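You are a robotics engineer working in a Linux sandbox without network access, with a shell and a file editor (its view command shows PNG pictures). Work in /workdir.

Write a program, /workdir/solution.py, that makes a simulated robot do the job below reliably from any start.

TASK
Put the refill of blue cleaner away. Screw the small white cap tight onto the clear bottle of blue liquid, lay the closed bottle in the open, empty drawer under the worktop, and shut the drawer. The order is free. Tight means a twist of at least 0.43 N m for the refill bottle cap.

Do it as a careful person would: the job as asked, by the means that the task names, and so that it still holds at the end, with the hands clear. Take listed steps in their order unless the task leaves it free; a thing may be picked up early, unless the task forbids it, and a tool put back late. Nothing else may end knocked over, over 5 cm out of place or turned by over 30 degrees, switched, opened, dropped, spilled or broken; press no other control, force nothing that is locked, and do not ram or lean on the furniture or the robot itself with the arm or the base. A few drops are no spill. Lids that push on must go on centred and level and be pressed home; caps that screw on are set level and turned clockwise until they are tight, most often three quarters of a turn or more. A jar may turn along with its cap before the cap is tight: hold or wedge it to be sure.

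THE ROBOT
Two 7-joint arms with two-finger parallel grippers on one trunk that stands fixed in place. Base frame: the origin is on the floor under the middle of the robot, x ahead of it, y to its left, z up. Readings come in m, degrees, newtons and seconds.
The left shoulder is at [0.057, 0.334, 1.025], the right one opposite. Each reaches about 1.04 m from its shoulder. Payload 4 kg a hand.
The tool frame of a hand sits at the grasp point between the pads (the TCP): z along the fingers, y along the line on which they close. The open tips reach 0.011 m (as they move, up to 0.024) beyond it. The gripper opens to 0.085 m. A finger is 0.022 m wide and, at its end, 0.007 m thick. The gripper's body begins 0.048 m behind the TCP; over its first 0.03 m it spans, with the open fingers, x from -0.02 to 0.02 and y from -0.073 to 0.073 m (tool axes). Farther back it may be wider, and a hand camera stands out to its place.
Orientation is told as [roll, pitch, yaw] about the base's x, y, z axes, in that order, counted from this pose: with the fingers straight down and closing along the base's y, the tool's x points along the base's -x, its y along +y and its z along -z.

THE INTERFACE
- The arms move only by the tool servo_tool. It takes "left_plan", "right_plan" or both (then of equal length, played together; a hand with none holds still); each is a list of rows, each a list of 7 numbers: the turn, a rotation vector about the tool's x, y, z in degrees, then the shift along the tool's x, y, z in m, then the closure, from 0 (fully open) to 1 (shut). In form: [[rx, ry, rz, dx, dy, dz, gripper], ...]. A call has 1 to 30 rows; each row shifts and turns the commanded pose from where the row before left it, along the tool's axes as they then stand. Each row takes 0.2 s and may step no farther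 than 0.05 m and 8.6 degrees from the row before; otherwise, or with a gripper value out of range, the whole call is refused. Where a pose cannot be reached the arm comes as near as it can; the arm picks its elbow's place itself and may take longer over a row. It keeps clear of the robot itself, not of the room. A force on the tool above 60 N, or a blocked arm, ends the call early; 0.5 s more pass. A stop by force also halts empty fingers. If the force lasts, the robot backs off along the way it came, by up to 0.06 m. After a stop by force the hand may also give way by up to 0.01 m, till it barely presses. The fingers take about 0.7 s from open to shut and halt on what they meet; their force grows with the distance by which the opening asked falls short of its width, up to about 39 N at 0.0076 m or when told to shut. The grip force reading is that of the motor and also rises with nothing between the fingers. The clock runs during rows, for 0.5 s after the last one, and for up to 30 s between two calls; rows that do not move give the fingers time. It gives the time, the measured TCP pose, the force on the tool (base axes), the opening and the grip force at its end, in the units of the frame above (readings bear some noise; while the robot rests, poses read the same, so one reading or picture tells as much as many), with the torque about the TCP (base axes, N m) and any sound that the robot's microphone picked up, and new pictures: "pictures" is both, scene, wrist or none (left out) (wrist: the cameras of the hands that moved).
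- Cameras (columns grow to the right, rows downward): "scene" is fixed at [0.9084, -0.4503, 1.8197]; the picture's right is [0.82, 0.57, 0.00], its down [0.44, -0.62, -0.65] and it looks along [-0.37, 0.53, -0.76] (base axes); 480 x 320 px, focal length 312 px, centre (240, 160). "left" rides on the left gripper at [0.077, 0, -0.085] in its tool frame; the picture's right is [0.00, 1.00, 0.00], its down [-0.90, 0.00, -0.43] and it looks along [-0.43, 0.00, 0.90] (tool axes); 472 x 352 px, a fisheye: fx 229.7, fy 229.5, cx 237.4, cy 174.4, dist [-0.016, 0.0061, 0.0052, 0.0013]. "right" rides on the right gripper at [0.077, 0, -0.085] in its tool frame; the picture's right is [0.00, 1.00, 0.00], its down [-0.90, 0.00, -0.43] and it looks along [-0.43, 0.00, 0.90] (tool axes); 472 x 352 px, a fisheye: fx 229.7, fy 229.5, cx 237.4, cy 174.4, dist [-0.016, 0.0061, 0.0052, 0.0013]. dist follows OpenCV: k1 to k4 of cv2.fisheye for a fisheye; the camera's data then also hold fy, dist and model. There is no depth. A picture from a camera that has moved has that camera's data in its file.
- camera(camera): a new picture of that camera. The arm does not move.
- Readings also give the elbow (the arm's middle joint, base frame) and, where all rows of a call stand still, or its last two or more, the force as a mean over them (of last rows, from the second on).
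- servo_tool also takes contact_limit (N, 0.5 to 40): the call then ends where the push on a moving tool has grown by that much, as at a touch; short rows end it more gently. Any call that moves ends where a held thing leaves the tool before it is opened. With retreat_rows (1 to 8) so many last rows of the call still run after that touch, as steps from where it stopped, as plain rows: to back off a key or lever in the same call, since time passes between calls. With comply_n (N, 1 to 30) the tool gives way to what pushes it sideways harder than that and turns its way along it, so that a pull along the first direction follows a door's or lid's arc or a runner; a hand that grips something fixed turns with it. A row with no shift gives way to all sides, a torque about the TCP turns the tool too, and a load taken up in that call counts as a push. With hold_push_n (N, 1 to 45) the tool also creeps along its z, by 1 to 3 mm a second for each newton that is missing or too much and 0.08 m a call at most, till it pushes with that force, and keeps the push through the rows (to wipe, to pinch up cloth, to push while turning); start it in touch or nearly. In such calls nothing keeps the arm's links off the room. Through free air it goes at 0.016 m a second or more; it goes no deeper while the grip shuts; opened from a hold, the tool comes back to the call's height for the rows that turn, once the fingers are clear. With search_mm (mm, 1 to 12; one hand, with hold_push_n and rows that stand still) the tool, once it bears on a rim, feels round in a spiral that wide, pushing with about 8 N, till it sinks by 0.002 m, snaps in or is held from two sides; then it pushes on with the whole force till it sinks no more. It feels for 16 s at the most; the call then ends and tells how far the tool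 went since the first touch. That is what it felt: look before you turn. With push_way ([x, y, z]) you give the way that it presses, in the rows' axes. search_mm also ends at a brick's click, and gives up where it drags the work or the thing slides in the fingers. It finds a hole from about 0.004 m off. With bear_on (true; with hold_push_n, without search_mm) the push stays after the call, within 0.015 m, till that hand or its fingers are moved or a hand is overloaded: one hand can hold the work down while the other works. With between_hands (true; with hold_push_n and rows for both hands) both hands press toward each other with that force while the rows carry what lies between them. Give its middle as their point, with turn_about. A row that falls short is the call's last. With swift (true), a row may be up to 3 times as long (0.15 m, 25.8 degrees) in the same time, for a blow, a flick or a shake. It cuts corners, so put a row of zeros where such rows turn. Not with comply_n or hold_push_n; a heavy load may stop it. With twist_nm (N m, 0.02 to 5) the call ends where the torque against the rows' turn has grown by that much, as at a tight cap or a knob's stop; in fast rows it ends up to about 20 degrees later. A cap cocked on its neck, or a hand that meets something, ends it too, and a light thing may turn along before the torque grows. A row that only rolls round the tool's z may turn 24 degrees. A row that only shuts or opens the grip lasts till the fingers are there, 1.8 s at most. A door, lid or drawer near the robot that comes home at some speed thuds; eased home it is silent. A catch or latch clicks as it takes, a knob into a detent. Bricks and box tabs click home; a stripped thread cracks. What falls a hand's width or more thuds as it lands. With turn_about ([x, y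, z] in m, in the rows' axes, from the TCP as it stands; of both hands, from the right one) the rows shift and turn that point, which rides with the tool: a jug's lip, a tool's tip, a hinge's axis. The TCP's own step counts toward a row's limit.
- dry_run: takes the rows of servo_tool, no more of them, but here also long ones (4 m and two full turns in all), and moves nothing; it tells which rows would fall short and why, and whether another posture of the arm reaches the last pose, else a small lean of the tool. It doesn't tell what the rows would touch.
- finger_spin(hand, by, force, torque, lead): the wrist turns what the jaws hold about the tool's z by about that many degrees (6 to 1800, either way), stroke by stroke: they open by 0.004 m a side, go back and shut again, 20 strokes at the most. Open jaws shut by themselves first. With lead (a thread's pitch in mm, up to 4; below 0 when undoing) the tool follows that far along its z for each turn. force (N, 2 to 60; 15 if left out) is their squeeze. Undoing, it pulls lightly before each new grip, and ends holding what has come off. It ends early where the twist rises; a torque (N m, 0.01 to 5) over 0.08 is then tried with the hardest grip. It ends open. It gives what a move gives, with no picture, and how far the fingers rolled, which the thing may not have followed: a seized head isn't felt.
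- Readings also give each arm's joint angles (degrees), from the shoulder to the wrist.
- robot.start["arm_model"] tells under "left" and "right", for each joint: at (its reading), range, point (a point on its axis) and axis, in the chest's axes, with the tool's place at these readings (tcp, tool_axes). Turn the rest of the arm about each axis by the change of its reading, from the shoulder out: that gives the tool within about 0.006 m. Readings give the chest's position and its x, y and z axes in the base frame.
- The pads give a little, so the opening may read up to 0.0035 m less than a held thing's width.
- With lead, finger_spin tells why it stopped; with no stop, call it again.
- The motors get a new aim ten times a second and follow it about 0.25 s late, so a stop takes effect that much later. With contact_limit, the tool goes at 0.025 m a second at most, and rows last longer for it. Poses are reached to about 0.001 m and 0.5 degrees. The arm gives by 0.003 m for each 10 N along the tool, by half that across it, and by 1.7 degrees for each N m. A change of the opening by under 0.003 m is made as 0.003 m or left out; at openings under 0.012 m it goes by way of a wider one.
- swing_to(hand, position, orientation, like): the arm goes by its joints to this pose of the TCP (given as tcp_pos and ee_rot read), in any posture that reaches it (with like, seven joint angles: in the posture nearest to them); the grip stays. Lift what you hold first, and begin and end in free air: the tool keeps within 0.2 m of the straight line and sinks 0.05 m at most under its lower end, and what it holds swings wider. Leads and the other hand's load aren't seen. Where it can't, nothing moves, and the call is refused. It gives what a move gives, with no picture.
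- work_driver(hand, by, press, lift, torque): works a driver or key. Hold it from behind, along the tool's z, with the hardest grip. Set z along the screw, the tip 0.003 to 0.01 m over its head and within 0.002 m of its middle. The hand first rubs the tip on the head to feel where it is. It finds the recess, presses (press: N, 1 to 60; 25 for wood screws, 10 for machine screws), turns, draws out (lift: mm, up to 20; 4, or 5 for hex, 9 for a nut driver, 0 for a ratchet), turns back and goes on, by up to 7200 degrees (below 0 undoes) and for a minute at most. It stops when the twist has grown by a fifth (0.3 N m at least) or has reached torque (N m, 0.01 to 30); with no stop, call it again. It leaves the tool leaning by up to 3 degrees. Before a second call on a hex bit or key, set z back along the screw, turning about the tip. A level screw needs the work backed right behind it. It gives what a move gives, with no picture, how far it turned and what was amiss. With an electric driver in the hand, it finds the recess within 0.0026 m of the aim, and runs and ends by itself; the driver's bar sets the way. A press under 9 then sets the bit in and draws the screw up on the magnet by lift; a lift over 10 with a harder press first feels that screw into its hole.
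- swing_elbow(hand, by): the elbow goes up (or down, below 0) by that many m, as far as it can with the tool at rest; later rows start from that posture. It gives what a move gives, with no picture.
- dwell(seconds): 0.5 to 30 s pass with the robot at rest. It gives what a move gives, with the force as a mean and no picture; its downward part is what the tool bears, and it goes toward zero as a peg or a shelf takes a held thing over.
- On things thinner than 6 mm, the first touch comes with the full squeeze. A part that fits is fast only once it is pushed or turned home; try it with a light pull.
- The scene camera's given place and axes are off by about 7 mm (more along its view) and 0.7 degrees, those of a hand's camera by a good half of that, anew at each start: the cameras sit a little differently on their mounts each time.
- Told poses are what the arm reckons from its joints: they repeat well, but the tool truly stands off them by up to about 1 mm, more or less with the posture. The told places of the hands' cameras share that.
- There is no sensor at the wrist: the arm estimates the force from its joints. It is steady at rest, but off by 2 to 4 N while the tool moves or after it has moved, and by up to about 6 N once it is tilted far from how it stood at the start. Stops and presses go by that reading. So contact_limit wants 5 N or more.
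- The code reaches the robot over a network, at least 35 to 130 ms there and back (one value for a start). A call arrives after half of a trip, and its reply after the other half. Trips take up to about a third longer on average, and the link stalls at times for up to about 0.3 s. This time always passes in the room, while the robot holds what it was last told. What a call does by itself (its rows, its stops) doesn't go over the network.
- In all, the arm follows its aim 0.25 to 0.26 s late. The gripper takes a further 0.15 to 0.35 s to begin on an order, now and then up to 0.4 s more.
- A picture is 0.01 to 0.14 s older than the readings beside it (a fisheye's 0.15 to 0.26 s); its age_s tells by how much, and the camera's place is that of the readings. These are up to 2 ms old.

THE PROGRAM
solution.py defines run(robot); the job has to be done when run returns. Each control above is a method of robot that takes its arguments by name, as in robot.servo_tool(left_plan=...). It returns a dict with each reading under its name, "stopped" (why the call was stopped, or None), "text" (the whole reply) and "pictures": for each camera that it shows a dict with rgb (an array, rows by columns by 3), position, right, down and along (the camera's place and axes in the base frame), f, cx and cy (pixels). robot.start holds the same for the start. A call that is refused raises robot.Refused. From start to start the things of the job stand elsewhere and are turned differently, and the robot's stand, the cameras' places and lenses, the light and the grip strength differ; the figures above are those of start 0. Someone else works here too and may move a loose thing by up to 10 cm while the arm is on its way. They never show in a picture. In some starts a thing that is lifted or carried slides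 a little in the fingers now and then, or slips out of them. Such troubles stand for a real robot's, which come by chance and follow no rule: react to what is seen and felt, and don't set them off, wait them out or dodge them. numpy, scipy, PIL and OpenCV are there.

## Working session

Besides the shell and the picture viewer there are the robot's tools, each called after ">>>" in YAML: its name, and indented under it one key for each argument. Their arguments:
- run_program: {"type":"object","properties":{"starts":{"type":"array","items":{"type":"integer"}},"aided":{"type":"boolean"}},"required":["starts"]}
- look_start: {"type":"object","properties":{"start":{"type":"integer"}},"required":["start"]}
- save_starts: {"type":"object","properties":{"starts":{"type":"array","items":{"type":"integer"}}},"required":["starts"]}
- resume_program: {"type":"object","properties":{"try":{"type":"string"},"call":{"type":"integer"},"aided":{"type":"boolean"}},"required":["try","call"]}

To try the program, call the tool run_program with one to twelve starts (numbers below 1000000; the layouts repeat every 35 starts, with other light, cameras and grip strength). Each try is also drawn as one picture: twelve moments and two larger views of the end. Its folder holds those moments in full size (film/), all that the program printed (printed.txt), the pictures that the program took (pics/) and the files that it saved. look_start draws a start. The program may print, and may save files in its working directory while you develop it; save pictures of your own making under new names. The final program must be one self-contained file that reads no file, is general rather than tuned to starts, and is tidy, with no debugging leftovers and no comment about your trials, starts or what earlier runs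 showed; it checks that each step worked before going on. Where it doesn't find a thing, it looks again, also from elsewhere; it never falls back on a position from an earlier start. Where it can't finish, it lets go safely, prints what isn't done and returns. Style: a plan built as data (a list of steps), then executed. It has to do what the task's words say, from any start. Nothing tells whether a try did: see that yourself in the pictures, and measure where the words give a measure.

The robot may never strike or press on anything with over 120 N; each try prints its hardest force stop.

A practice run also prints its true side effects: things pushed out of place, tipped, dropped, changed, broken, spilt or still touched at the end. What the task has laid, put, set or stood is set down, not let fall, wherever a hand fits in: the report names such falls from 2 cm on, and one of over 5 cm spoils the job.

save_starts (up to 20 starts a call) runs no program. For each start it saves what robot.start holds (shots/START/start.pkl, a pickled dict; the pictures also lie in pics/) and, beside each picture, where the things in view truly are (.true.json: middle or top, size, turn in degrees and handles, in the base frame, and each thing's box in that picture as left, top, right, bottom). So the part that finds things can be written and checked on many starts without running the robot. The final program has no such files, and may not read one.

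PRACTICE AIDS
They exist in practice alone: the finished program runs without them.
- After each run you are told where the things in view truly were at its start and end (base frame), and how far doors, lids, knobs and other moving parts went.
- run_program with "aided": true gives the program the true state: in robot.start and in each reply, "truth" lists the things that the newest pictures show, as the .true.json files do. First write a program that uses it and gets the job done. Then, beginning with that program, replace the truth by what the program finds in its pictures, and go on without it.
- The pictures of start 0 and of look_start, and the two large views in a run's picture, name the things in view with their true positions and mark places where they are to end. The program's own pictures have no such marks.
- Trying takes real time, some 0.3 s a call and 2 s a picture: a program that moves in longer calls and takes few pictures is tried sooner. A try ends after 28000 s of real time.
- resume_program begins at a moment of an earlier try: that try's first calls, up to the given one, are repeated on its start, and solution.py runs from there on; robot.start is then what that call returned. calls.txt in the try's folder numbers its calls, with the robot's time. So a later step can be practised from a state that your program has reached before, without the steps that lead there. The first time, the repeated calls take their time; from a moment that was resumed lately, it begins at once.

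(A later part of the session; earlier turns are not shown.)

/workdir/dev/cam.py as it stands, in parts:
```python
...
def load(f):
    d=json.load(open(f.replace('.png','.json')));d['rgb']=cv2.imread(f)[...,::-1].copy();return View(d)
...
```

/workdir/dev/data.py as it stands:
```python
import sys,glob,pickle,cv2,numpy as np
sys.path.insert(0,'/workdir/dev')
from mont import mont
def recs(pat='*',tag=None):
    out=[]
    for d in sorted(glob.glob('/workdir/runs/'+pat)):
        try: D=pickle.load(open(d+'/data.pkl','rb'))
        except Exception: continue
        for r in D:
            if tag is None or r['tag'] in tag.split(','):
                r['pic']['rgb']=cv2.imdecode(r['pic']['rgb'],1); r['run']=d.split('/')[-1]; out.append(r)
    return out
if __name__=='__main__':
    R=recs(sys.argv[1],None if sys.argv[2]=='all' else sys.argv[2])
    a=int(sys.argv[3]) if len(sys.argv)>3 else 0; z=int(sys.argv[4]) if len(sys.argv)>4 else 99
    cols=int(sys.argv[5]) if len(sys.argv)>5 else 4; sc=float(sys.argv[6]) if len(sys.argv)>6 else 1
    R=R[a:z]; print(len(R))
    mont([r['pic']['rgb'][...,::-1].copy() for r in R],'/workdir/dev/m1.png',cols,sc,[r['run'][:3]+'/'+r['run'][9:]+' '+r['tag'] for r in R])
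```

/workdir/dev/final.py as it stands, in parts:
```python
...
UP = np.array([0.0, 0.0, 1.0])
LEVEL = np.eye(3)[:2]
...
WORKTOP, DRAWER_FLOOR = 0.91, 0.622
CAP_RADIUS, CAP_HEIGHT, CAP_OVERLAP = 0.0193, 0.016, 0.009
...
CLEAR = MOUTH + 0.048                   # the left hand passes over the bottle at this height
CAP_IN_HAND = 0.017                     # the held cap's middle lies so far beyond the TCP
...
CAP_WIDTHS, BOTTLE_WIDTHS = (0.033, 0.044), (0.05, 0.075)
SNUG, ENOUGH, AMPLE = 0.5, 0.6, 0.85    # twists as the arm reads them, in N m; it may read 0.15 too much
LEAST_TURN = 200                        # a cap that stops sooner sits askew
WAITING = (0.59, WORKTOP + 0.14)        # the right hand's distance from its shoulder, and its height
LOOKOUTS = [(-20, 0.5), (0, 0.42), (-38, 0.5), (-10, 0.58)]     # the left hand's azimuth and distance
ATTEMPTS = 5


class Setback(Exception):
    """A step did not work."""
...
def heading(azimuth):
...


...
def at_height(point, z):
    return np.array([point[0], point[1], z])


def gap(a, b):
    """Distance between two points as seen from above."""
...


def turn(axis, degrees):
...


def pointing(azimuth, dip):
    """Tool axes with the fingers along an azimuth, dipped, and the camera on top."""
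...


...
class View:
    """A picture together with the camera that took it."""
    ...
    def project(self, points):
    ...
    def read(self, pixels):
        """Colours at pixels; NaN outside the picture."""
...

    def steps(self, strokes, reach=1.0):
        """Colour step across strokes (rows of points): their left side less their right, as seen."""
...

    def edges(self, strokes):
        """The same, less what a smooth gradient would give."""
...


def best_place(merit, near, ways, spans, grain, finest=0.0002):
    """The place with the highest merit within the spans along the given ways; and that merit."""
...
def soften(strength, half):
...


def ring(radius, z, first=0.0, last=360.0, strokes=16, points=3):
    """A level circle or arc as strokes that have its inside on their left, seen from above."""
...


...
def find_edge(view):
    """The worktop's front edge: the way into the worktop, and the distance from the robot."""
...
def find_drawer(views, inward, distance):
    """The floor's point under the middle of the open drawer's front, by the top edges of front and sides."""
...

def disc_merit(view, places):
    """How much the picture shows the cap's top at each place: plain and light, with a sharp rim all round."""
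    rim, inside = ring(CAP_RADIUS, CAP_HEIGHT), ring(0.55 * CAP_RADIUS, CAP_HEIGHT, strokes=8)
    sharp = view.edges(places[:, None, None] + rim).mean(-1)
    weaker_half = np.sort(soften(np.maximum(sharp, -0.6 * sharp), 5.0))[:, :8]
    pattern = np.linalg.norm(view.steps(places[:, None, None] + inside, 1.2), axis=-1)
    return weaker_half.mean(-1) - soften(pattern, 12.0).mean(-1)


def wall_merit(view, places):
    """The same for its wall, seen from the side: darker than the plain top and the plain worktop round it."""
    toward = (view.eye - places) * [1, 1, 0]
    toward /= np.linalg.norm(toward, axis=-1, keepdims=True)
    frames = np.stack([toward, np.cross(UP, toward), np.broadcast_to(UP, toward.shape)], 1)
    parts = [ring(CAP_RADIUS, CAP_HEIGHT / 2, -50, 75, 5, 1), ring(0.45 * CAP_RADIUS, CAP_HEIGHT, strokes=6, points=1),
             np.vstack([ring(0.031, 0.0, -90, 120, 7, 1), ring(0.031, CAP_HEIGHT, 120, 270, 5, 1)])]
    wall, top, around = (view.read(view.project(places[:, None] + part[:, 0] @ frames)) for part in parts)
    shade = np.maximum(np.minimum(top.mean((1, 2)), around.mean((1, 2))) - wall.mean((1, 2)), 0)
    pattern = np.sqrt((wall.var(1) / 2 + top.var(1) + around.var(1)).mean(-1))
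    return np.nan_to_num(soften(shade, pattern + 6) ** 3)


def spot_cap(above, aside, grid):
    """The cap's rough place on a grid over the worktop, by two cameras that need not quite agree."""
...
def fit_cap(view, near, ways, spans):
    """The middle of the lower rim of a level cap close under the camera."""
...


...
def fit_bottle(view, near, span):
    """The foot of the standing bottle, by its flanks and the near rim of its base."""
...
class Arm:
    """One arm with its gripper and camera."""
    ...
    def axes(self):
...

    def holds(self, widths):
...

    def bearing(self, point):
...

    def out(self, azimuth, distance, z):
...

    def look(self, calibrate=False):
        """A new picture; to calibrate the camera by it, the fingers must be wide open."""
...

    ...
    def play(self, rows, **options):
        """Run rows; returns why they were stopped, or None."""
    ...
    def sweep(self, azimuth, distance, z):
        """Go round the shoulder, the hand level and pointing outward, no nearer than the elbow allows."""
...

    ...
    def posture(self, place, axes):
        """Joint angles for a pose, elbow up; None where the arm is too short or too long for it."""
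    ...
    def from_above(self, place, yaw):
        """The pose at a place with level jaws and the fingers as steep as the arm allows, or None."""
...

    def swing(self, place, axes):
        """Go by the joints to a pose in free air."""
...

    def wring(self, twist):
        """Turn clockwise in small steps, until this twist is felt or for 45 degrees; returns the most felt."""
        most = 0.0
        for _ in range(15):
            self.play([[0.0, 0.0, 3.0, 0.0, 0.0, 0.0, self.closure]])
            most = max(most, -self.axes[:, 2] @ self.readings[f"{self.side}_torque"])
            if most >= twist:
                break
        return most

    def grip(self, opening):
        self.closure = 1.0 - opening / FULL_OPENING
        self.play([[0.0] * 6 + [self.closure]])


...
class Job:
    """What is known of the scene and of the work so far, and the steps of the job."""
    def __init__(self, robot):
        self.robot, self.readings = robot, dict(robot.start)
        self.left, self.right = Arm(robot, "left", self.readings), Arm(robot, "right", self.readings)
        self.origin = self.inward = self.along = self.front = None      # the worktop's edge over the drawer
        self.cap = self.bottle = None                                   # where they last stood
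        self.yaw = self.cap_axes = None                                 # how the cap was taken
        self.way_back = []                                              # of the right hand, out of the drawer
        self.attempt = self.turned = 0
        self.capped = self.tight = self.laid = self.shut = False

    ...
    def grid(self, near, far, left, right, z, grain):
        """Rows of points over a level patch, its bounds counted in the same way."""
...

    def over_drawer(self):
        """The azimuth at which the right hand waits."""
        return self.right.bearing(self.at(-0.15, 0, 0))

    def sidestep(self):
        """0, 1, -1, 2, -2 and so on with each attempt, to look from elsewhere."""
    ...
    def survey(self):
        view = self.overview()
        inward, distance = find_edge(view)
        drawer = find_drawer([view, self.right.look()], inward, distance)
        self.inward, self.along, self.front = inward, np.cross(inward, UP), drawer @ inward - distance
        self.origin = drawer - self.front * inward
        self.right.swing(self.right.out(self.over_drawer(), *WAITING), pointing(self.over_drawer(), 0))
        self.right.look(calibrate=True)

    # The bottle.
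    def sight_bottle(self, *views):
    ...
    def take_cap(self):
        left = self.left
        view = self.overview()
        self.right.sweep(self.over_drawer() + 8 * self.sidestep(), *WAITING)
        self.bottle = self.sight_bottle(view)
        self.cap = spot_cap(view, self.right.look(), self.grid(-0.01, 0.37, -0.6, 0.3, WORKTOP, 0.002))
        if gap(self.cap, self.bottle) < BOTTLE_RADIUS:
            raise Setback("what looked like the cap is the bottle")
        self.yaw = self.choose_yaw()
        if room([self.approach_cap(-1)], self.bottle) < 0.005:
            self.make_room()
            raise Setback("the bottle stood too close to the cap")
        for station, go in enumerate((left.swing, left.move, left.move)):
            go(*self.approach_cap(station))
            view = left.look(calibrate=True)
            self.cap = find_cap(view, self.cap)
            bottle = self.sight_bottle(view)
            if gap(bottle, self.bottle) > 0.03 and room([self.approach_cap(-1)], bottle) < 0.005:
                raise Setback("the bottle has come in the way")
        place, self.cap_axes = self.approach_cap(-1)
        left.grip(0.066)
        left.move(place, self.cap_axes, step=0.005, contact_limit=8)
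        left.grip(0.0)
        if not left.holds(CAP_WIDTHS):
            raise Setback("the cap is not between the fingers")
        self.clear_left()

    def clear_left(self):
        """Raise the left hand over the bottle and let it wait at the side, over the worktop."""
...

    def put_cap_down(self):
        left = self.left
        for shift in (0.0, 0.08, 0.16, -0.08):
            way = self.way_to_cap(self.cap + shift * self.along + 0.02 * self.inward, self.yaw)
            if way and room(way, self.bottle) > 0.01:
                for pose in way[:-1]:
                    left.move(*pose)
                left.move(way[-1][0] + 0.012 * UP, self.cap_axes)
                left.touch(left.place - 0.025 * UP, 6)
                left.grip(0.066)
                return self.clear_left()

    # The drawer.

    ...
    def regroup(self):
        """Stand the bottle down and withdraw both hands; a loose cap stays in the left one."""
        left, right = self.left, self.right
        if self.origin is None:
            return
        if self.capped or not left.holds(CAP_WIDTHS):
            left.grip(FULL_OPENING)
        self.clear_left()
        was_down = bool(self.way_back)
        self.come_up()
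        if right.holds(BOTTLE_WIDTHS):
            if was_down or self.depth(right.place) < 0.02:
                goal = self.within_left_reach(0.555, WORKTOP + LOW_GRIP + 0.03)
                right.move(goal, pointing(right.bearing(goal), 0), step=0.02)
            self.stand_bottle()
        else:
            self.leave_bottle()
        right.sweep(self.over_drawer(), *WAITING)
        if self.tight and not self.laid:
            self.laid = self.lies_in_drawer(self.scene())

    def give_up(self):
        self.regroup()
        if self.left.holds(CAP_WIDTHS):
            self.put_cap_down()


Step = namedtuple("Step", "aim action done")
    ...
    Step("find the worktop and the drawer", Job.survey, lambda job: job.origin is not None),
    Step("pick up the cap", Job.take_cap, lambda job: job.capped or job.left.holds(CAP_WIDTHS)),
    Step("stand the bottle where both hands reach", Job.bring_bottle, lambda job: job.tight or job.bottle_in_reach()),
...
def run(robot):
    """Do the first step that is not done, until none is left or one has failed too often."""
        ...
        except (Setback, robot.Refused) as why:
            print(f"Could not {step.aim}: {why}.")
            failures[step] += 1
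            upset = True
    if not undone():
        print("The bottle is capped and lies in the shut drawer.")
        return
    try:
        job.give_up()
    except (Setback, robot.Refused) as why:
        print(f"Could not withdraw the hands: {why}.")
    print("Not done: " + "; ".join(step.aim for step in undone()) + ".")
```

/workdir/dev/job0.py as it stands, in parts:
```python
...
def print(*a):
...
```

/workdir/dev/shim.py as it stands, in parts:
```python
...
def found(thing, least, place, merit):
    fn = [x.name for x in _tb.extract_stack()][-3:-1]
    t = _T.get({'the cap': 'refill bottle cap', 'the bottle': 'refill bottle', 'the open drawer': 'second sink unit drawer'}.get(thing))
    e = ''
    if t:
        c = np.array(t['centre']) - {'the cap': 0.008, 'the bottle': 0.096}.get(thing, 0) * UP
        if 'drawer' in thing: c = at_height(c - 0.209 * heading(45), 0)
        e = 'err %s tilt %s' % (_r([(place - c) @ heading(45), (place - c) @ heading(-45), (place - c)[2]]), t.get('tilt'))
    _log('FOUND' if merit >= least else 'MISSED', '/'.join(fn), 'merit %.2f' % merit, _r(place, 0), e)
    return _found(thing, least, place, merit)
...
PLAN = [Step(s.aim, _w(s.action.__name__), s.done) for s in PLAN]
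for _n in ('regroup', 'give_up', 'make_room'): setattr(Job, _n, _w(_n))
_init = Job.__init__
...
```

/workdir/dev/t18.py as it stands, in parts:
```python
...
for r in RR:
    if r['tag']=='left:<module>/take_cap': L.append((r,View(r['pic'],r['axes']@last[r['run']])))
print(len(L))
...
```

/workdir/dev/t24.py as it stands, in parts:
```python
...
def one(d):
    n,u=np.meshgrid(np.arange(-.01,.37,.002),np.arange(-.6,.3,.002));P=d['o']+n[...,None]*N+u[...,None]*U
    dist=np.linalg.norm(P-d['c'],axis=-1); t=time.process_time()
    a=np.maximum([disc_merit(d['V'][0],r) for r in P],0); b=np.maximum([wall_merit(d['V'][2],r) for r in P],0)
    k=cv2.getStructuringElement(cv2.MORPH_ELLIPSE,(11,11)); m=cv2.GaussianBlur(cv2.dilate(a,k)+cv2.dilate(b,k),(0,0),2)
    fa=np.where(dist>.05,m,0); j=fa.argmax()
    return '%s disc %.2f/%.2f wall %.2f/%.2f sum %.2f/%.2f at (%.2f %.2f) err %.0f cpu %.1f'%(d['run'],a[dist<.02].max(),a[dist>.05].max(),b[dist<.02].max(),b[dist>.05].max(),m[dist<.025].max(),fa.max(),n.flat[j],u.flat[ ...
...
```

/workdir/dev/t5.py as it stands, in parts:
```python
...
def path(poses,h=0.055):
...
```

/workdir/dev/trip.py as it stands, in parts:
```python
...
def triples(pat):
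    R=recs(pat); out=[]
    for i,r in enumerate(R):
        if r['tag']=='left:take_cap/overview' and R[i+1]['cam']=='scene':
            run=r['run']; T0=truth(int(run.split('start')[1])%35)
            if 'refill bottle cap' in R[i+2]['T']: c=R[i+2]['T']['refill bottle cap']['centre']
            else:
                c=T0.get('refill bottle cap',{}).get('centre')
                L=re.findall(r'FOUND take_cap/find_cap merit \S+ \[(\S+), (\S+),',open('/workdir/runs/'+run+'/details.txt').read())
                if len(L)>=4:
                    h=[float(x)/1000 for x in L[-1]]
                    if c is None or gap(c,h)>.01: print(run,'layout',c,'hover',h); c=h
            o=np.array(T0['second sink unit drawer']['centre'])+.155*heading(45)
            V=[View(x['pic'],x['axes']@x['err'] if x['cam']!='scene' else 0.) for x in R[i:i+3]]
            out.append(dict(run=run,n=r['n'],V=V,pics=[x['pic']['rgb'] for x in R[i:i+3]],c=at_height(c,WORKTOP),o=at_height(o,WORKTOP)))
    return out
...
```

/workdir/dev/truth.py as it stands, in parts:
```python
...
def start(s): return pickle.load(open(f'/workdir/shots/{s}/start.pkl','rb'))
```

View /workdir/dev/m1.png

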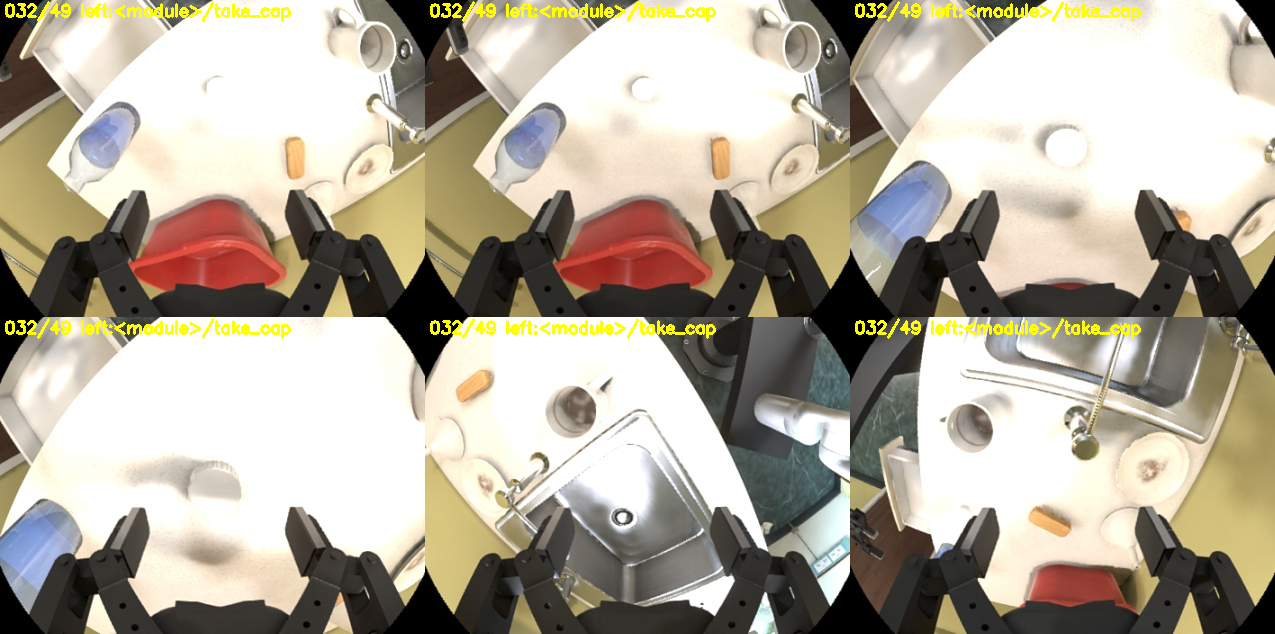

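```bash
cd /workdir; cat > dev/sw.py <<'E'
import sys,pickle;sys.path.insert(0,'/workdir/dev')
from final import *
S=pickle.load(open('/workdir/shots/0/start.pkl','rb'))
class R: start=S
L,Rr=Arm(R,'left',dict(S)),Arm(R,'right',dict(S))
def fk(side,q):
    m=S['arm_model'][side];p=np.array(m['tcp'],float);A=np.eye(3)
    for i in range(6,-1,-1):
        T=turn(np.array(m['axis'][i])/np.linalg.norm(m['axis'][i]),q[i]-m['at'][i]);o=np.array(m['point'][i]);p=o+T@(p-o);A=T@A
    return p+S['chest position']
def dev(side,a,b):
    P=np.array([fk(side,q) for q in np.linspace(a,b,30)]);d=P[-1]-P[0]
    t=np.clip((P-P[0])@d/max(d@d,1e-9),0,1)
    return round(np.linalg.norm(P-P[0]-t[:,None]*d,axis=1).max(),3),round(min(P[0,2],P[-1,2])-P[:,2].min(),3)
if __name__=='__main__':
    import glob
    q0={s:np.array(S[s+'_joint angles']) for s in('left','right')}
    print([np.round(pickle.load(open(f,'rb'))['right_joint angles']).tolist() for f in sorted(glob.glob('/workdir/shots/*/start.pkl'))[:6]])
    for az in(8,17,26):
        w=Rr.posture(Rr.out(az,*WAITING),pointing(az,0)); print('right wait',az,np.round(w),dev('right',q0['right'],w))
        for dist,h,dip in((.5,.31,60),(.55,.25,45),(.55,.25,30),(.56,.22,20)):
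            m=Rr.posture(Rr.out(az,dist,WORKTOP+h),pointing(az,dip)); print('   via',dist,h,dip,np.round(m),dev('right',q0['right'],m),dev('right',m,w))
    LO=[L.posture(L.out(a,d,WORKTOP+.31),pointing(a,60)) for a,d in LOOKOUTS]; rest=L.posture(L.out(0,.42,CLEAR+.07),pointing(0,75))
    for m in LO: print('left lookout',np.round(m),dev('left',q0['left'],m),dev('left',rest,m))
    for cap in([.53,.15],[.6,.2],[.73,.2],[.72,.1],[.6,.3]):
        o=[]
        for yaw in range(0,360,30):
            p=L.from_above(np.array([*cap,WORKTOP+.27]),yaw)
            if p: o.append((yaw,*map(float,dev('left',LO[0],L.posture(*p)))))
        print(cap,o)
    for c in([.588,-.127],[.623,-.162],[.694,-.162]):
        o=np.array([*c,0])+.155*heading(45); out=at_height(o-.12*heading(45),WORKTOP+.1); ins=at_height(o-.2*heading(45),WORKTOP+.01)
        a=Rr.posture(out,pointing(Rr.bearing(out),20));b=Rr.posture(ins,pointing(Rr.bearing(ins),70)); print('lay',np.round(a),np.round(b),dev('right',a,b))
E
python dev/sw.py; grep -h "swing right" runs/01[78]*/details.txt runs/032*/details.txt | awk '$1=="#4"' | cut -c1-60 | sort | uniq | head -40
```

```text
[[32.0, 6.0, -1.0, 70.0, 0.0, 104.0, 147.0], [32.0, 6.0, -1.0, 70.0, 0.0, 104.0, 147.0], [32.0, 4.0, -0.0, 71.0, 0.0, 104.0, 148.0], [29.0, 1.0, -1.0, 75.0, 0.0, 104.0, 151.0], [32.0, 4.0, -0.0, 71.0, 0.0, 104.0, 148.0], [30.0, 9.0, -6.0, 60.0, 1.0, 111.0, 145.0]]
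right wait 8 [  8.  37.   0. 138.  -0. -85.  -0.] (np.float64(0.14), np.float64(0.048))
   via 0.5 0.31 60 [ 8.  5.  0. 77.  0. 68.  0.] (np.float64(0.023), np.float64(0.007)) (np.float64(0.076), np.float64(0.013))
   via 0.55 0.25 45 [ 8.  3.  0. 99. -0. 33.  0.] (np.float64(0.041), np.float64(0.003)) (np.float64(0.052), np.float64(0.005))
   via 0.55 0.25 30 [   8.   -0.    0.  115. -180.   -5.  180.] (np.float64(0.322), np.float64(0.0)) (np.float64(0.274), np.float64(0.078))
   via 0.56 0.22 20 [  8.   5.   0. 127.  -0. -22.  -0.] (np.float64(0.082), np.float64(0.02)) (np.float64(0.017), np.float64(0.0))
right wait 17 [ 17.  37.   0. 138.  -0. -85.  -0.] (np.float64(0.099), np.float64(0.048))
   via 0.5 0.31 60 [17.  5.  0. 77.  0. 68.  0.] (np.float64(0.016), np.float64(0.007)) (np.float64(0.076), np.float64(0.013))
   via 0.55 0.25 45 [17.  3.  0. 99.  0. 33.  0.] (np.float64(0.03), np.float64(0.003)) (np.float64(0.052), np.float64(0.005))
   via 0.55 0.25 30 [  17.   -0.    0.  115.  180.   -5. -180.] (np.float64(0.291), np.float64(0.0)) (np.float64(0.273), np.float64(0.078))
   via 0.56 0.22 20 [ 17.   5.   0. 127.  -0. -22.  -0.] (np.float64(0.06), np.float64(0.02)) (np.float64(0.017), np.float64(0.0))
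right wait 26 [ 26.  37.   0. 138.  -0. -85.  -0.] (np.float64(0.08), np.float64(0.048))
   via 0.5 0.31 60 [26.  5.  0. 77. -0. 68.  0.] (np.float64(0.012), np.float64(0.007)) (np.float64(0.076), np.float64(0.013))
   via 0.55 0.25 45 [26.  3.  0. 99. -0. 33.  0.] (np.float64(0.02), np.float64(0.003)) (np.float64(0.052), np.float64(0.005))
   via 0.55 0.25 30 [  26.   -0.    0.  115.  180.   -5. -180.] (np.float64(0.314), np.float64(0.0)) (np.float64(0.273), np.float64(0.078))
   via 0.56 0.22 20 [ 26.   5.   0. 127.  -0. -22.  -0.] (np.float64(0.036), np.float64(0.02)) (np.float64(0.017), np.float64(0.0))
left lookout [20.  5.  0. 77.  0. 68. -0.] (np.float64(0.078), np.float64(0.007)) (np.float64(0.011), np.float64(0.002))
left lookout [-0. -6.  0. 88.  0. 68. -0.] (np.float64(0.036), np.float64(0.005)) (np.float64(0.001), np.float64(0.0))
left lookout [38.  5.  0. 77. -0. 68. -0.] (np.float64(0.117), np.float64(0.007)) (np.float64(0.029), np.float64(0.002))
left lookout [10. 16.  0. 63.  0. 71. -0.] (np.float64(0.073), np.float64(0.006)) (np.float64(0.008), np.float64(0.0))
[0.53, 0.15] [(0, 0.007, 0.0), (30, 0.007, 0.0), (60, 0.007, 0.0), (90, 0.007, 0.0), (120, 0.007, 0.0), (150, 0.001, 0.0), (180, 0.007, 0.0), (210, 0.007, 0.0), (240, 0.007, 0.0), (270, 0.007, 0.0), (300, 0.007, 0.0), (330, 0.007, 0.0)]
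[0.6, 0.2] [(0, 0.014, 0.0), (30, 0.015, 0.0), (60, 0.016, 0.0), (90, 0.016, 0.0), (120, 0.016, 0.0), (150, 0.014, 0.0), (180, 0.005, 0.0), (210, 0.015, 0.0), (240, 0.016, 0.0), (270, 0.016, 0.0), (300, 0.016, 0.0), (330, 0.014, 0.0)]
[0.73, 0.2] [(0, 0.028, 0.0), (30, 0.024, 0.0), (120, 0.026, 0.0), (150, 0.024, 0.0), (180, 0.011, 0.0), (210, 0.024, 0.0), (300, 0.026, 0.0), (330, 0.024, 0.0)]
[0.72, 0.1] [(0, 0.02, 0.0), (30, 0.019, 0.0), (120, 0.025, 0.0), (150, 0.01, 0.0), (180, 0.02, 0.0), (210, 0.019, 0.0), (300, 0.025, 0.0), (330, 0.025, 0.0)]
[0.6, 0.3] [(0, 0.015, 0.0), (30, 0.016, 0.0), (60, 0.017, 0.0), (90, 0.019, 0.0), (120, 0.017, 0.0), (150, 0.016, 0.0), (210, 0.016, 0.0), (240, 0.017, 0.0), (270, 0.019, 0.0), (300, 0.017, 0.0), (330, 0.016, 0.0)]
lay [ 22.  26.   0. 131.  -0. -47.  -0.] [ 19.  25.   0. 104.  -0.  31.   0.] (np.float64(0.038), np.float64(0.002))
lay [ 18.  27.   0. 127.  -0. -44.  -0.] [ 14.  27.   0. 100.  -0.  33.   0.] (np.float64(0.038), np.float64(0.002))
lay [ 16.  32.   0. 115.  -0. -37.  -0.] [13. 35.  0. 86. -0. 40.  0.] (np.float64(0.037), np.float64(0.001))
  #4 19s swing right  [609.0, -114.0, 1050.0] w 85.1 F [0.0,
  #4 19s swing right  [617.0, -135.0, 1050.0] w 85.3 F [2.0,
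  #4 20s swing right  [600.0, -93.0, 1050.0] w 85.3 F [1.0, 
  #4 20s swing right  [603.0, -98.0, 1050.0] w 85.1 F [2.0, 
  #4 20s swing right  [606.0, -107.0, 1050.0] w 85.1 F [-4.0
  #4 20s swing right  [607.0, -109.0, 1050.0] w 85.1 F [1.0,
  #4 20s swing right  [608.0, -111.0, 1050.0] w 85.1 F [-2.0
  #4 20s swing right  [609.0, -115.0, 1050.0] w 85.1 F [2.0,
  #4 20s swing right  [616.0, -132.0, 1050.0] w 85.3 F [1.0,
  #4 20s swing right  [619.0, -140.0, 1050.0] w 85.1 F [1.0,
  #4 20s swing right  [622.0, -151.0, 1050.0] w 85.1 F [2.0,
  #4 20s swing right  [623.0, -152.0, 1050.0] w 85.3 F [2.0,
  #4 20s swing right  [623.0, -155.0, 1049.0] w 85.3 F [3.0,
  #4 20s swing right  [623.0, -155.0, 1050.0] w 85.3 F [2.0,
  #4 20s swing right  [624.0, -156.0, 1050.0] w 85.3 F [2.0,
  #4 20s swing right  [624.0, -157.0, 1050.0] w 85.2 F [1.0,
  #4 20s swing right  [624.0, -157.0, 1050.0] w 85.2 F [2.0,
  #4 20s swing right  [624.0, -157.0, 1050.0] w 85.3 F [1.0,
  #4 20s swing right  [624.0, -158.0, 1050.0] w 85.2 F [2.0,
  #4 20s swing right  [624.0, -158.0, 1050.0] w 85.3 F [2.0,
  #4 20s swing right  [624.0, -159.0, 1050.0] w 85.2 F [-2.0
  #4 20s swing right  [624.0, -159.0, 1050.0] w 85.3 F [1.0,
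  #4 20s swing right  [625.0, -160.0, 1050.0] w 85.3 F [-2.0
  #4 20s swing right  [628.0, -172.0, 1050.0] w 85.3 F [-3.0
  #4 20s swing right  [629.0, -175.0, 1050.0] w 85.2 F [-3.0
  #4 20s swing right  [629.0, -176.0, 1049.0] w 85.2 F [2.0,
  #4 20s swing right  [631.0, -182.0, 1050.0] w 85.1 F [-0.0
  #4 21s swing right  [610.0, -117.0, 1050.0] w 85.1 F [-0.0
  #4 21s swing right  [623.0, -153.0, 1051.0] w 85.0 F [-3.0
```

```bash
cd /workdir; cat > dev/t25.py <<'E'
import sys,re;sys.path.insert(0,'/workdir/dev')
import final as F
from final import *;from data import *;from truth import *
from multiprocessing import Pool
rim,inside=ring(CAP_RADIUS,CAP_HEIGHT),ring(0.55*CAP_RADIUS,CAP_HEIGHT,strokes=8)
def base(view,places):
    sharp=view.edges(places[:,None,None]+rim).mean(-1)
    return soften(np.maximum(sharp,-.6*sharp),5.),soften(np.linalg.norm(view.steps(places[:,None,None]+inside,1.2),axis=-1),12.).mean(-1)
def m0(view,places):
    s,p=base(view,places); return np.sort(s)[:,:8].mean(-1)-p
def mk(th,k):
    def m(view,places):
        s,p=base(view,places)
        glare=view.read(view.project(places[:,None]+rim[:,1])).mean(-1)>th
        s=np.where(glare,np.maximum(s,k*s.mean(-1,keepdims=True)),s)
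        return np.sort(s)[:,:8].mean(-1)-p
    return m
def m3(view,places):
    s,p=base(view,places); return s.mean(-1)-p
MS=dict(old=m0,g248=mk(248,1),g244=mk(244,1.5),mean=m3)
def one(a):
    r,c=a; out={}
    rng=np.random.default_rng(r['n'])
    for gain in (1,1.15,1.3):
        pic=dict(r['pic']); pic['rgb']=np.clip(pic['rgb']*float(gain),0,255); v=View(pic,r['axes']@r['err'])
        for name,m in MS.items():
            g=(v.eye[2]-WORKTOP)/220
            p,t=best_place(lambda P:m(v,P),c+np.array([.006,-.005,0]),LEVEL,[.02,.02],g,.0004)
            a=rng.uniform(0,360); f=best_place(lambda P:m(v,P),c+.075*heading(a),LEVEL,[.02,.02],g,.0004)[1]
            out[name,gain]=(t,gap(p,c),f)
    return r['run'],r['n'],out
if __name__=='__main__':
    cv2.setNumThreads(1); A=[]
    for r in recs('0[13][2678]*','left:<module>/take_cap'):
        if 'refill bottle cap' in r['T']: c=r['T']['refill bottle cap']['centre']
        elif r['run'].endswith('49'): c=[.653,.201]
        else: c=[float(x)/1000 for x in re.findall(r'FOUND take_cap/find_cap merit \S+ \[(\S+), (\S+),',open('/workdir/runs/'+r['run']+'/details.txt').read())[-1]]
        if gap(c,r['place'])<.04: A.append((r,at_height(c,WORKTOP)))
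    with Pool(2) as p: R=p.map(one,A)
    print(len(R))
    for k in R[0][2]:
        t,e,f=np.array([r[2][k] for r in R]).T
        print(k,'T',np.round(np.percentile(t,[0,3,10,50]),2),'<.16:',(t<.16).sum(),'err',np.round(np.percentile(e[t>.16]*1000,[50,95,100]),1),'F',np.round(np.percentile(f,[50,95,100]),2))
    for r in R:
        if r[0].endswith('49'): print(r[:2],{k[0]:round(v[0],2) for k,v in r[2].items() if k[1]==1})
E
time OMP_NUM_THREADS=1 python dev/t25.py
```

```text
103
('old', 1) T [0.01 0.24 0.33 0.51] <.16: 2 err [1.3 8.5 9.7] F [0.03 0.07 0.14]
('g248', 1) T [0.16 0.25 0.33 0.52] <.16: 0 err [1.3 8.5 9.7] F [0.03 0.12 0.27]
('g244', 1) T [0.16 0.27 0.33 0.53] <.16: 0 err [1.3 8.5 9.7] F [0.04 0.16 0.41]
('mean', 1) T [0.27 0.35 0.44 0.58] <.16: 0 err [1.3 8.5 9.7] F [0.12 0.23 0.33]
('old', 1.15) T [0.   0.05 0.3  0.52] <.16: 4 err [1.4 8.6 9.7] F [0.03 0.09 0.17]
('g248', 1.15) T [0.18 0.25 0.34 0.53] <.16: 0 err [1.4 8.6 9.7] F [0.03 0.14 0.24]
('g244', 1.15) T [0.18 0.28 0.35 0.56] <.16: 0 err [1.4 8.4 9.7] F [0.05 0.24 0.39]
('mean', 1.15) T [0.19 0.34 0.44 0.59] <.16: 0 err [1.4 8.5 9.7] F [0.15 0.27 0.34]
('old', 1.3) T [0.   0.01 0.25 0.52] <.16: 5 err [1.4 8.2 9.7] F [0.01 0.09 0.17]
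('g248', 1.3) T [0.08 0.23 0.35 0.54] <.16: 1 err [1.4 8.4 9.7] F [0.04 0.21 0.31]
('g244', 1.3) T [0.11 0.27 0.36 0.58] <.16: 1 err [1.4 8.5 9.7] F [0.08 0.37 0.49]
('mean', 1.3) T [0.08 0.29 0.43 0.59] <.16: 1 err [1.4 8.5 9.7] F [0.16 0.28 0.36]
('032_start49', 13) {'old': 0.01, 'g248': 0.35, 'g244': 0.53, 'mean': 0.35}
('032_start49', 26) {'old': 0.39, 'g248': 0.6, 'g244': 0.88, 'mean': 0.6}
('032_start49', 30) {'old': 0.52, 'g248': 0.65, 'g244': 0.89, 'mean': 0.66}
('032_start49', 34) {'old': 0.1, 'g248': 0.25, 'g244': 0.4, 'mean': 0.27}
real	0m48.304s
user	1m33.448s
sys	0m0.540s
```

```bash
cd /workdir; python - <<'E'
s=open('dev/final.py').read()
old=s[s.index('def disc_merit('):s.index('def wall_merit(')]
new='''def disc_merit(view, places):
    """How much the picture shows the cap's top at each place: plain and light, its rim sharp but for glare."""
    rim, inside = ring(CAP_RADIUS, CAP_HEIGHT), ring(0.55 * CAP_RADIUS, CAP_HEIGHT, strokes=8)
    steps = view.edges(places[:, None, None] + rim).mean(-1)
    sharp = soften(np.maximum(steps, -0.6 * steps), 5.0)
    glare = view.read(view.project(places[:, None] + rim[:, 1])).mean(-1) > 248
    weaker_half = np.sort(np.maximum(sharp, glare * sharp.mean(-1, keepdims=True)))[:, :8]
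    pattern = np.linalg.norm(view.steps(places[:, None, None] + inside, 1.2), axis=-1)
    return weaker_half.mean(-1) - soften(pattern, 12.0).mean(-1)


'''
s=s.replace(old,new)
s=s.replace("self.grid(-0.01, 0.37, -0.6, 0.3, WORKTOP, 0.002)","self.grid(-0.01, 0.3, -0.46, 0.28, WORKTOP, 0.002)")
s=s.replace('''        self.right.swing(self.right.out(self.over_drawer(), *WAITING), pointing(self.over_drawer(), 0))
        self.right.look(calibrate=True)
''','''
    def level_right(self):
        azimuth = self.over_drawer() + 5 * self.sidestep()
        self.right.swing(self.right.out(azimuth, 0.5, WORKTOP + 0.31), pointing(azimuth, 60))
        self.right.swing(self.right.out(azimuth, *WAITING), pointing(azimuth, 0))
        self.right.look(calibrate=True)
        self.ready = True
''')
s=s.replace("self.capped = self.tight = self.laid = self.shut = False","self.ready = self.capped = self.tight = self.laid = self.shut = False")
s=s.replace('''        if self.origin is None:
            return
''','''        if not self.ready:
            return
''')
s=s.replace('''    Step("pick up the cap",''','''    Step("point the right hand at the worktop", Job.level_right, lambda job: job.ready),
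    Step("pick up the cap",''')
s=s.replace('''
    def give_up(self):
        self.regroup()
        if self.left.holds(CAP_WIDTHS):
            self.put_cap_down()
''','')
s=s.replace('''    def put_cap_down(self):
        left = self.left
''','''    def put_cap_down(self):
        left = self.left
        if self.capped or not left.holds(CAP_WIDTHS):
            return None
''')
s=s.replace('''                return self.clear_left()
''','''                return self.clear_left()
        raise Setback("there is no free place for the cap")
''')
s=s.replace('''    try:
        job.give_up()
    except (Setback, robot.Refused) as why:
        print(f"Could not withdraw the hands: {why}.")
''','''    for let_go in (job.regroup, job.put_cap_down):
        try:
            let_go()
        except (Setback, robot.Refused) as why:
            print(f"Could not let go and withdraw: {why}.")
''')
old=s[s.index('    def wring('):s.index('    def grip(')]
new='''    def twist(self):
        """The torque against a clockwise turn, in N m."""
        return float(-self.axes[:, 2] @ self.readings[f"{self.side}_torque"])

    def wring(self, twist):
        """Turn clockwise in small steps, until this twist is felt or for 45 degrees; returns the most felt."""
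        offset, most = max(self.twist(), 0.0), 0.0
        for _ in range(15):
            self.play([[0.0, 0.0, 3.0, 0.0, 0.0, 0.0, self.closure]])
            most = max(most, self.twist() - offset)
            if most >= twist:
                break
        return most

'''
s=s.replace(old,new)
s=s.replace("SNUG, ENOUGH, AMPLE = 0.5, 0.6, 0.85    # twists as the arm reads them, in N m; it may read 0.15 too much","SNUG, ENOUGH, AMPLE = 0.5, 0.55, 0.85   # twists in N m, with room for the error of the arm's reading")
open('dev/final.py','w').write(s)
s=open('dev/shim.py').read()
s=s.replace("('regroup', 'give_up', 'make_room')","('regroup', 'put_cap_down', 'make_room')")
open('dev/shim.py','w').write(s)
s=open('dev/t24.py').read()
s=s.replace("np.arange(-.01,.37,.002),np.arange(-.6,.3,.002)","np.arange(-.01,.3,.002),np.arange(-.46,.28,.002)")
open('dev/t24.py','w').write(s)
E
OMP_NUM_THREADS=1 python dev/t24.py '0[13][2678]*' 2>&1 | tail -50; python dev/data.py '032_start49' 'right:<module>/take_cap' 0 16 3 0.9
```

```text
018_start42 layout None hover [0.641, 0.168]
018_start52 layout None hover [0.728, 0.205]
018_start77 layout None hover [0.639, 0.166]
018_start77 layout None hover [0.639, 0.166]
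018_start77 layout None hover [0.639, 0.166]
Traceback (most recent call last):
  File "/workdir/dev/t24.py", line 15, in <module>
    with Pool(2) as p: print('\n'.join(p.map(one,triples(sys.argv[1]))))
                                                 ~~~~~~~^^^^^^^^^^^^^
  File "/workdir/dev/trip.py", line 17, in triples
    out.append(dict(run=run,n=r['n'],V=V,pics=[x['pic']['rgb'] for x in R[i:i+3]],c=at_height(c,WORKTOP),o=at_height(o,WORKTOP)))
                                                                                    ~~~~~~~~~^^^^^^^^^^^
  File "/workdir/dev/final.py", line 58, in at_height
    return np.array([point[0], point[1], z])
                     ~~~~~^^^
TypeError: 'NoneType' object is not subscriptable
5
```

View /workdir/dev/m1.png

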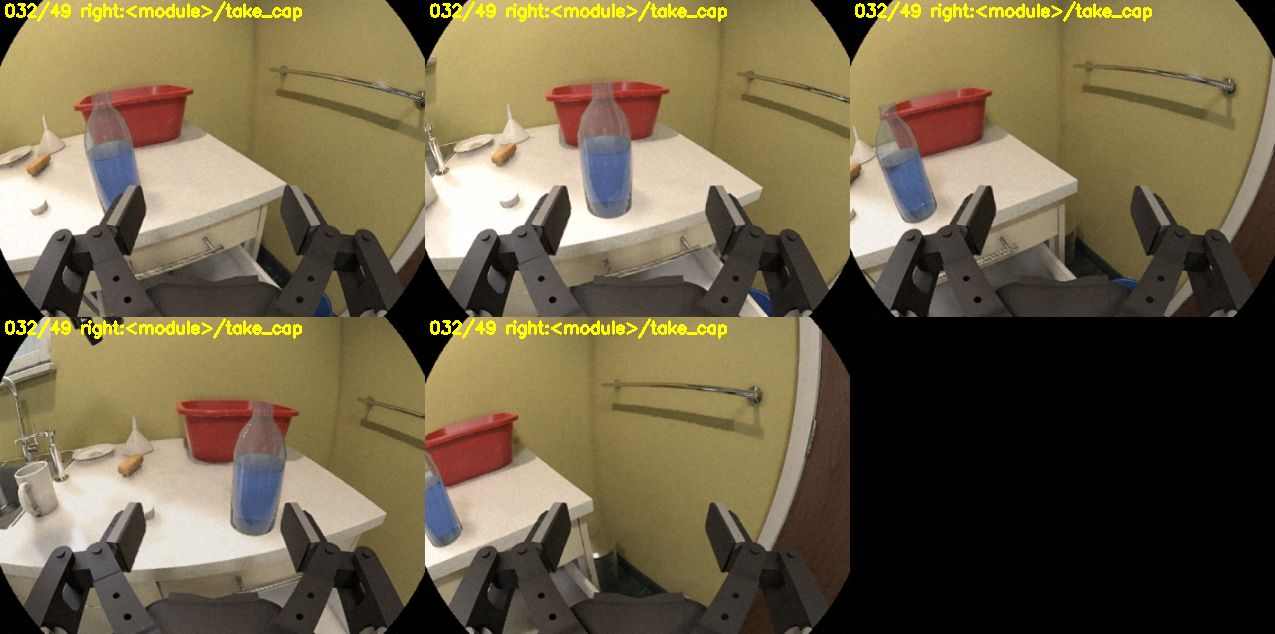

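```bash
cd /workdir; python - <<'E'
s=open('dev/final.py').read()
s=s.replace('''        self.right.sweep(self.over_drawer() + 8 * self.sidestep(), *WAITING)
        self.bottle = self.sight_bottle(view)
''','''        self.bottle = self.sight_bottle(view)
''')
s=s.replace("spot_cap(view, self.right.look(), self.grid","spot_cap(view, self.side_view(), self.grid")
s=s.replace('''    def over_drawer(self):
''','''    def side_view(self):
        """The same from the right hand, which then goes back to wait."""
        self.right.sweep(self.over_drawer() + SIDE_LOOKS[self.attempt % len(SIDE_LOOKS)], *WAITING)
        view = self.right.look()
        self.right.sweep(self.over_drawer(), *WAITING)
        return view

    def over_drawer(self):
''')
s=s.replace('''ATTEMPTS = 5
''','''SIDE_LOOKS = [0, 8, 16, 4, 12]          # the right hand's turn to the left from where it waits
ATTEMPTS = 6
''')
open('dev/final.py','w').write(s)
s=open('dev/trip.py').read()
s=s.replace("if len(L)>=4:","if len(L)>=3 and not run.endswith('49'):")
s=s.replace("            V=[View(","            if R[i+3]['tag'] in('right:<module>/take_cap','right:take_cap/side_view'): R[i+2]=R[i+3]\n            V=[View(")
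s=s.replace("if r['tag']=='left:take_cap/overview' and R[i+1]['cam']=='scene':","if r['tag']=='left:take_cap/overview' and i+3<len(R) and R[i+1]['cam']=='scene':")
open('dev/trip.py','w').write(s)
E
OMP_NUM_THREADS=1 python dev/t24.py '0[13][2678]*' 2>&1 | tail -50
```

```text
018_start77 layout None hover [0.639, 0.166]
018_start77 layout None hover [0.639, 0.166]
032_start70 layout None hover [0.596, 0.211]
032_start87 layout None hover [0.728, 0.204]
016_start11 disc 0.15/0.15 wall 0.37/0.12 sum 0.52/0.21 at (0.28 -0.28) err 6 cpu 1.1
016_start11 disc 0.55/0.20 wall 0.66/0.13 sum 1.19/0.20 at (0.23 -0.29) err 6 cpu 1.1
016_start13 disc 0.49/0.17 wall 0.39/0.16 sum 0.87/0.24 at (0.20 -0.29) err 4 cpu 1.1
016_start17 disc 0.56/0.10 wall 0.63/0.19 sum 1.18/0.19 at (0.00 -0.12) err 4 cpu 1.1
017_start35 disc 0.55/0.10 wall 0.65/0.16 sum 1.16/0.20 at (0.27 -0.35) err 4 cpu 1.1
017_start36 disc 0.56/0.24 wall 0.68/0.13 sum 1.20/0.26 at (0.24 -0.29) err 5 cpu 1.1
017_start37 disc 0.65/0.40 wall 0.65/0.15 sum 1.29/0.40 at (0.11 0.17) err 6 cpu 1.1
017_start38 disc 0.57/0.12 wall 0.62/0.15 sum 1.18/0.16 at (0.28 -0.34) err 2 cpu 1.1
017_start39 disc 0.62/0.14 wall 0.63/0.13 sum 1.23/0.14 at (-0.01 -0.25) err 5 cpu 1.1
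017_start40 disc 0.65/0.24 wall 0.68/0.14 sum 1.31/0.24 at (0.17 0.10) err 5 cpu 1.1
017_start40 disc 0.63/0.14 wall 0.68/0.15 sum 1.30/0.18 at (0.03 -0.18) err 3 cpu 1.1
017_start41 disc 0.67/0.12 wall 0.68/0.12 sum 1.34/0.20 at (0.27 -0.34) err 5 cpu 1.1
017_start42 disc 0.63/0.25 wall 0.46/0.12 sum 1.08/0.25 at (0.20 -0.40) err 4 cpu 1.0
017_start43 disc 0.53/0.12 wall 0.55/0.14 sum 1.07/0.16 at (0.01 -0.18) err 2 cpu 1.0
017_start44 disc 0.50/0.24 wall 0.64/0.19 sum 1.12/0.27 at (0.01 -0.12) err 2 cpu 1.0
017_start45 disc 0.53/0.11 wall 0.26/0.16 sum 0.78/0.16 at (0.29 -0.30) err 5 cpu 1.0
017_start53 disc 0.63/0.08 wall 0.69/0.15 sum 1.30/0.21 at (0.02 -0.17) err 4 cpu 1.1
018_start42 disc 0.61/0.25 wall 0.45/0.12 sum 1.06/0.25 at (0.20 -0.40) err 4 cpu 1.1
018_start46 disc 0.25/0.22 wall 0.31/0.12 sum 0.55/0.22 at (0.28 -0.28) err 4 cpu 1.0
018_start46 disc 0.57/0.23 wall 0.65/0.13 sum 1.20/0.23 at (-0.01 -0.29) err 7 cpu 1.0
018_start47 disc 0.37/0.15 wall 0.07/0.14 sum 0.43/0.27 at (0.25 -0.28) err 10 cpu 1.0
018_start48 disc 0.60/0.32 wall 0.36/0.16 sum 0.95/0.45 at (0.03 -0.29) err 4 cpu 1.0
018_start49 disc 0.11/0.31 wall 0.67/0.17 sum 0.77/0.37 at (0.02 -0.10) err 5 cpu 1.1
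018_start49 disc 0.29/0.34 wall 0.67/0.17 sum 0.95/0.41 at (0.02 -0.10) err 3 cpu 1.1
018_start49 disc 0.31/0.39 wall 0.72/0.17 sum 1.03/0.41 at (0.01 -0.08) err 3 cpu 1.2
018_start49 disc 0.41/0.37 wall 0.63/0.17 sum 1.03/0.42 at (0.02 -0.10) err 2 cpu 1.1
018_start49 disc 0.09/0.32 wall 0.66/0.17 sum 0.75/0.37 at (0.02 -0.10) err 3 cpu 1.1
018_start50 disc 0.60/0.24 wall 0.71/0.17 sum 1.28/0.23 at (0.03 -0.29) err 3 cpu 1.2
018_start51 disc 0.55/0.11 wall 0.70/0.14 sum 1.24/0.20 at (0.27 -0.33) err 6 cpu 1.2
018_start52 disc 0.65/0.05 wall 0.62/0.16 sum 1.25/0.16 at (-0.00 -0.12) err 3 cpu 1.2
018_start54 disc 0.62/0.30 wall 0.52/0.22 sum 1.10/0.30 at (0.03 -0.29) err 3 cpu 1.2
018_start77 disc 0.57/0.12 wall 0.65/0.15 sum 1.20/0.15 at (0.03 -0.18) err 4 cpu 1.1
018_start77 disc 0.51/0.16 wall 0.65/0.15 sum 1.13/0.18 at (0.02 -0.18) err 5 cpu 1.2
018_start77 disc 0.50/0.24 wall 0.72/0.14 sum 1.21/0.24 at (0.01 -0.43) err 5 cpu 1.2
032_start49 disc 0.12/0.31 wall 0.64/0.17 sum 0.75/0.37 at (0.02 -0.10) err 3 cpu 1.2
032_start49 disc 0.03/0.33 wall 0.65/0.15 sum 0.67/0.35 at (0.03 -0.28) err 5 cpu 1.2
032_start49 disc 0.28/0.37 wall 0.00/0.14 sum 0.28/0.45 at (0.01 -0.09) err 187 cpu 1.2
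032_start49 disc 0.41/0.42 wall 0.05/0.14 sum 0.45/0.43 at (0.03 -0.45) err 5 cpu 1.1
032_start49 disc 0.22/0.33 wall 0.00/0.15 sum 0.22/0.33 at (0.02 -0.09) err 181 cpu 1.2
032_start50 disc 0.60/0.24 wall 0.69/0.17 sum 1.25/0.23 at (0.03 -0.29) err 3 cpu 1.2
032_start70 disc 0.62/0.10 wall 0.61/0.16 sum 1.13/0.19 at (0.03 -0.18) err 2 cpu 1.1
032_start75 disc 0.63/0.23 wall 0.68/0.17 sum 1.28/0.23 at (0.16 0.09) err 1 cpu 1.1
032_start81 disc 0.12/0.22 wall 0.50/0.12 sum 0.61/0.21 at (0.05 0.12) err 3 cpu 1.2
032_start82 disc 0.46/0.47 wall 0.20/0.15 sum 0.65/0.47 at (0.05 -0.46) err 7 cpu 1.2
032_start84 disc 0.58/0.15 wall 0.64/0.16 sum 1.21/0.17 at (0.02 -0.20) err 2 cpu 1.2
032_start87 disc 0.58/0.06 wall 0.70/0.19 sum 1.26/0.19 at (-0.01 -0.12) err 1 cpu 1.2
```

```bash
cd /workdir; cat > dev/t26.py <<'E'
import sys,re;sys.path.insert(0,'/workdir/dev')
import final as F
from final import *;from data import *
from multiprocessing import Pool
F.found=lambda t,l,p,m:(p,m)
def V(r,g):
    pic=dict(r['pic']); pic['rgb']=np.clip(pic['rgb']*float(g),0,255); return View(pic,r['axes']@r['err'])
def one(run):
    R=recs(run); txt=open('/workdir/runs/'+run+'/details.txt').read(); out=[]
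    B=[np.array(eval(x))/1000 for x in re.findall(r'(?:FOUND|MISSED) grasp_bottle/fit_bottle merit \S+ (\[.*?\])',txt)]
    C=[np.array(eval(x))/1000 for x in re.findall(r'(?:FOUND|MISSED) tighten_cap/fit_cap merit \S+ (\[.*?\])',txt)]
    for i,r in enumerate(R):
        t=r['tag']
        if t.endswith('/held_cap'):
            f=lambda g:fit_cap(V(r,g),r['place']+CAP_IN_HAND*r['axes'][:,2]-CAP_HEIGHT/2*UP,r['axes'].T,[.008,.002,.009]);t='held'
        elif t.endswith('/grasp_bottle'):
            b=B.pop(0); f=lambda g:fit_bottle(V(r,g),b+[.005,.005,0],.02);t='bottle'
        elif t.endswith('/tighten_cap'):
            c=C.pop(0); f=lambda g:fit_cap(V(r,g),c,np.eye(3),[.006]*3);t='on neck'
        elif t=='left:survey/overview':
            def f(g):
                F.found=lambda t,l,p,m:(out.append(('edge',g,run,m,0)) or p) if 'edge' in t else (p,m)
                a=find_edge(V(r,g)); x=find_drawer([V(r,g),V(R[i+1],g)],*a); F.found=lambda t,l,p,m:(p,m); return x
            t='drawer'
        else: continue
        p0=None
        for g in(1,1.25,.6):
            p,m=f(g); p0=p if p0 is None else p0; out.append((t,g,run,m,np.linalg.norm(p-p0)))
    return out
if __name__=='__main__':
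    cv2.setNumThreads(1)
    runs=[d.split('/')[-1] for p in sys.argv[1:] for d in glob.glob('/workdir/runs/'+p)]
    with Pool(2) as p: R=sum(p.map(one,runs),[])
    for k in sorted(set(r[:2] for r in R)):
        x=[r for r in R if r[:2]==k]; m=np.array([r[3] for r in x]); e=np.array([r[4] for r in x])*1000
        print(k,len(x),'merit',np.round(np.sort(m)[:4],2),x[m.argmin()][2],'shift',np.round(np.sort(e)[-4:],1),x[e.argmax()][2])
E
time OMP_NUM_THREADS=1 python dev/t26.py '017*' '018*' '032*'
```

```text
('bottle', 0.6) 162 merit [0.41 0.42 0.44 0.46] 017_start39 shift [2.9 3.3 4.  7.5] 018_start52
('bottle', 1) 162 merit [0.54 0.54 0.55 0.57] 017_start43 shift [0. 0. 0. 0.] 017_start53
('bottle', 1.25) 162 merit [0.59 0.59 0.59 0.61] 017_start39 shift [3.  4.9 5.  7.5] 017_start42
('drawer', 0.6) 30 merit [0.62 0.63 0.64 0.65] 017_start45 shift [ 4.   4.  12.9 17.1] 018_start51
('drawer', 1) 30 merit [0.72 0.73 0.73 0.74] 017_start45 shift [0. 0. 0. 0.] 017_start53
('drawer', 1.25) 30 merit [0.71 0.74 0.77 0.77] 017_start45 shift [ 7.7  8.2 10.8 19. ] 017_start45
('edge', 0.6) 30 merit [0.31 0.33 0.35 0.35] 018_start46 shift [0 0 0 0] 017_start53
('edge', 1) 30 merit [0.39 0.41 0.44 0.45] 018_start46 shift [0 0 0 0] 017_start53
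('edge', 1.25) 30 merit [0.38 0.42 0.42 0.44] 017_start36 shift [0 0 0 0] 017_start53
('held', 0.6) 81 merit [0.36 0.4  0.4  0.47] 017_start45 shift [0.5 0.5 0.5 3.6] 017_start39
('held', 1) 81 merit [0.47 0.51 0.52 0.58] 017_start45 shift [0. 0. 0. 0.] 017_start53
('held', 1.25) 81 merit [0.52 0.56 0.57 0.62] 017_start45 shift [1.1 1.4 1.7 2. ] 018_start50
('on neck', 0.6) 27 merit [0.43 0.45 0.51 0.52] 017_start45 shift [1.  1.1 1.7 4.5] 032_start81
('on neck', 1) 27 merit [0.54 0.56 0.63 0.63] 017_start45 shift [0. 0. 0. 0.] 017_start53
('on neck', 1.25) 27 merit [0.59 0.6  0.67 0.67] 017_start45 shift [1.2 1.3 1.5 4.8] 032_start82
real	1m53.799s
user	3m19.135s
sys	0m16.931s
```

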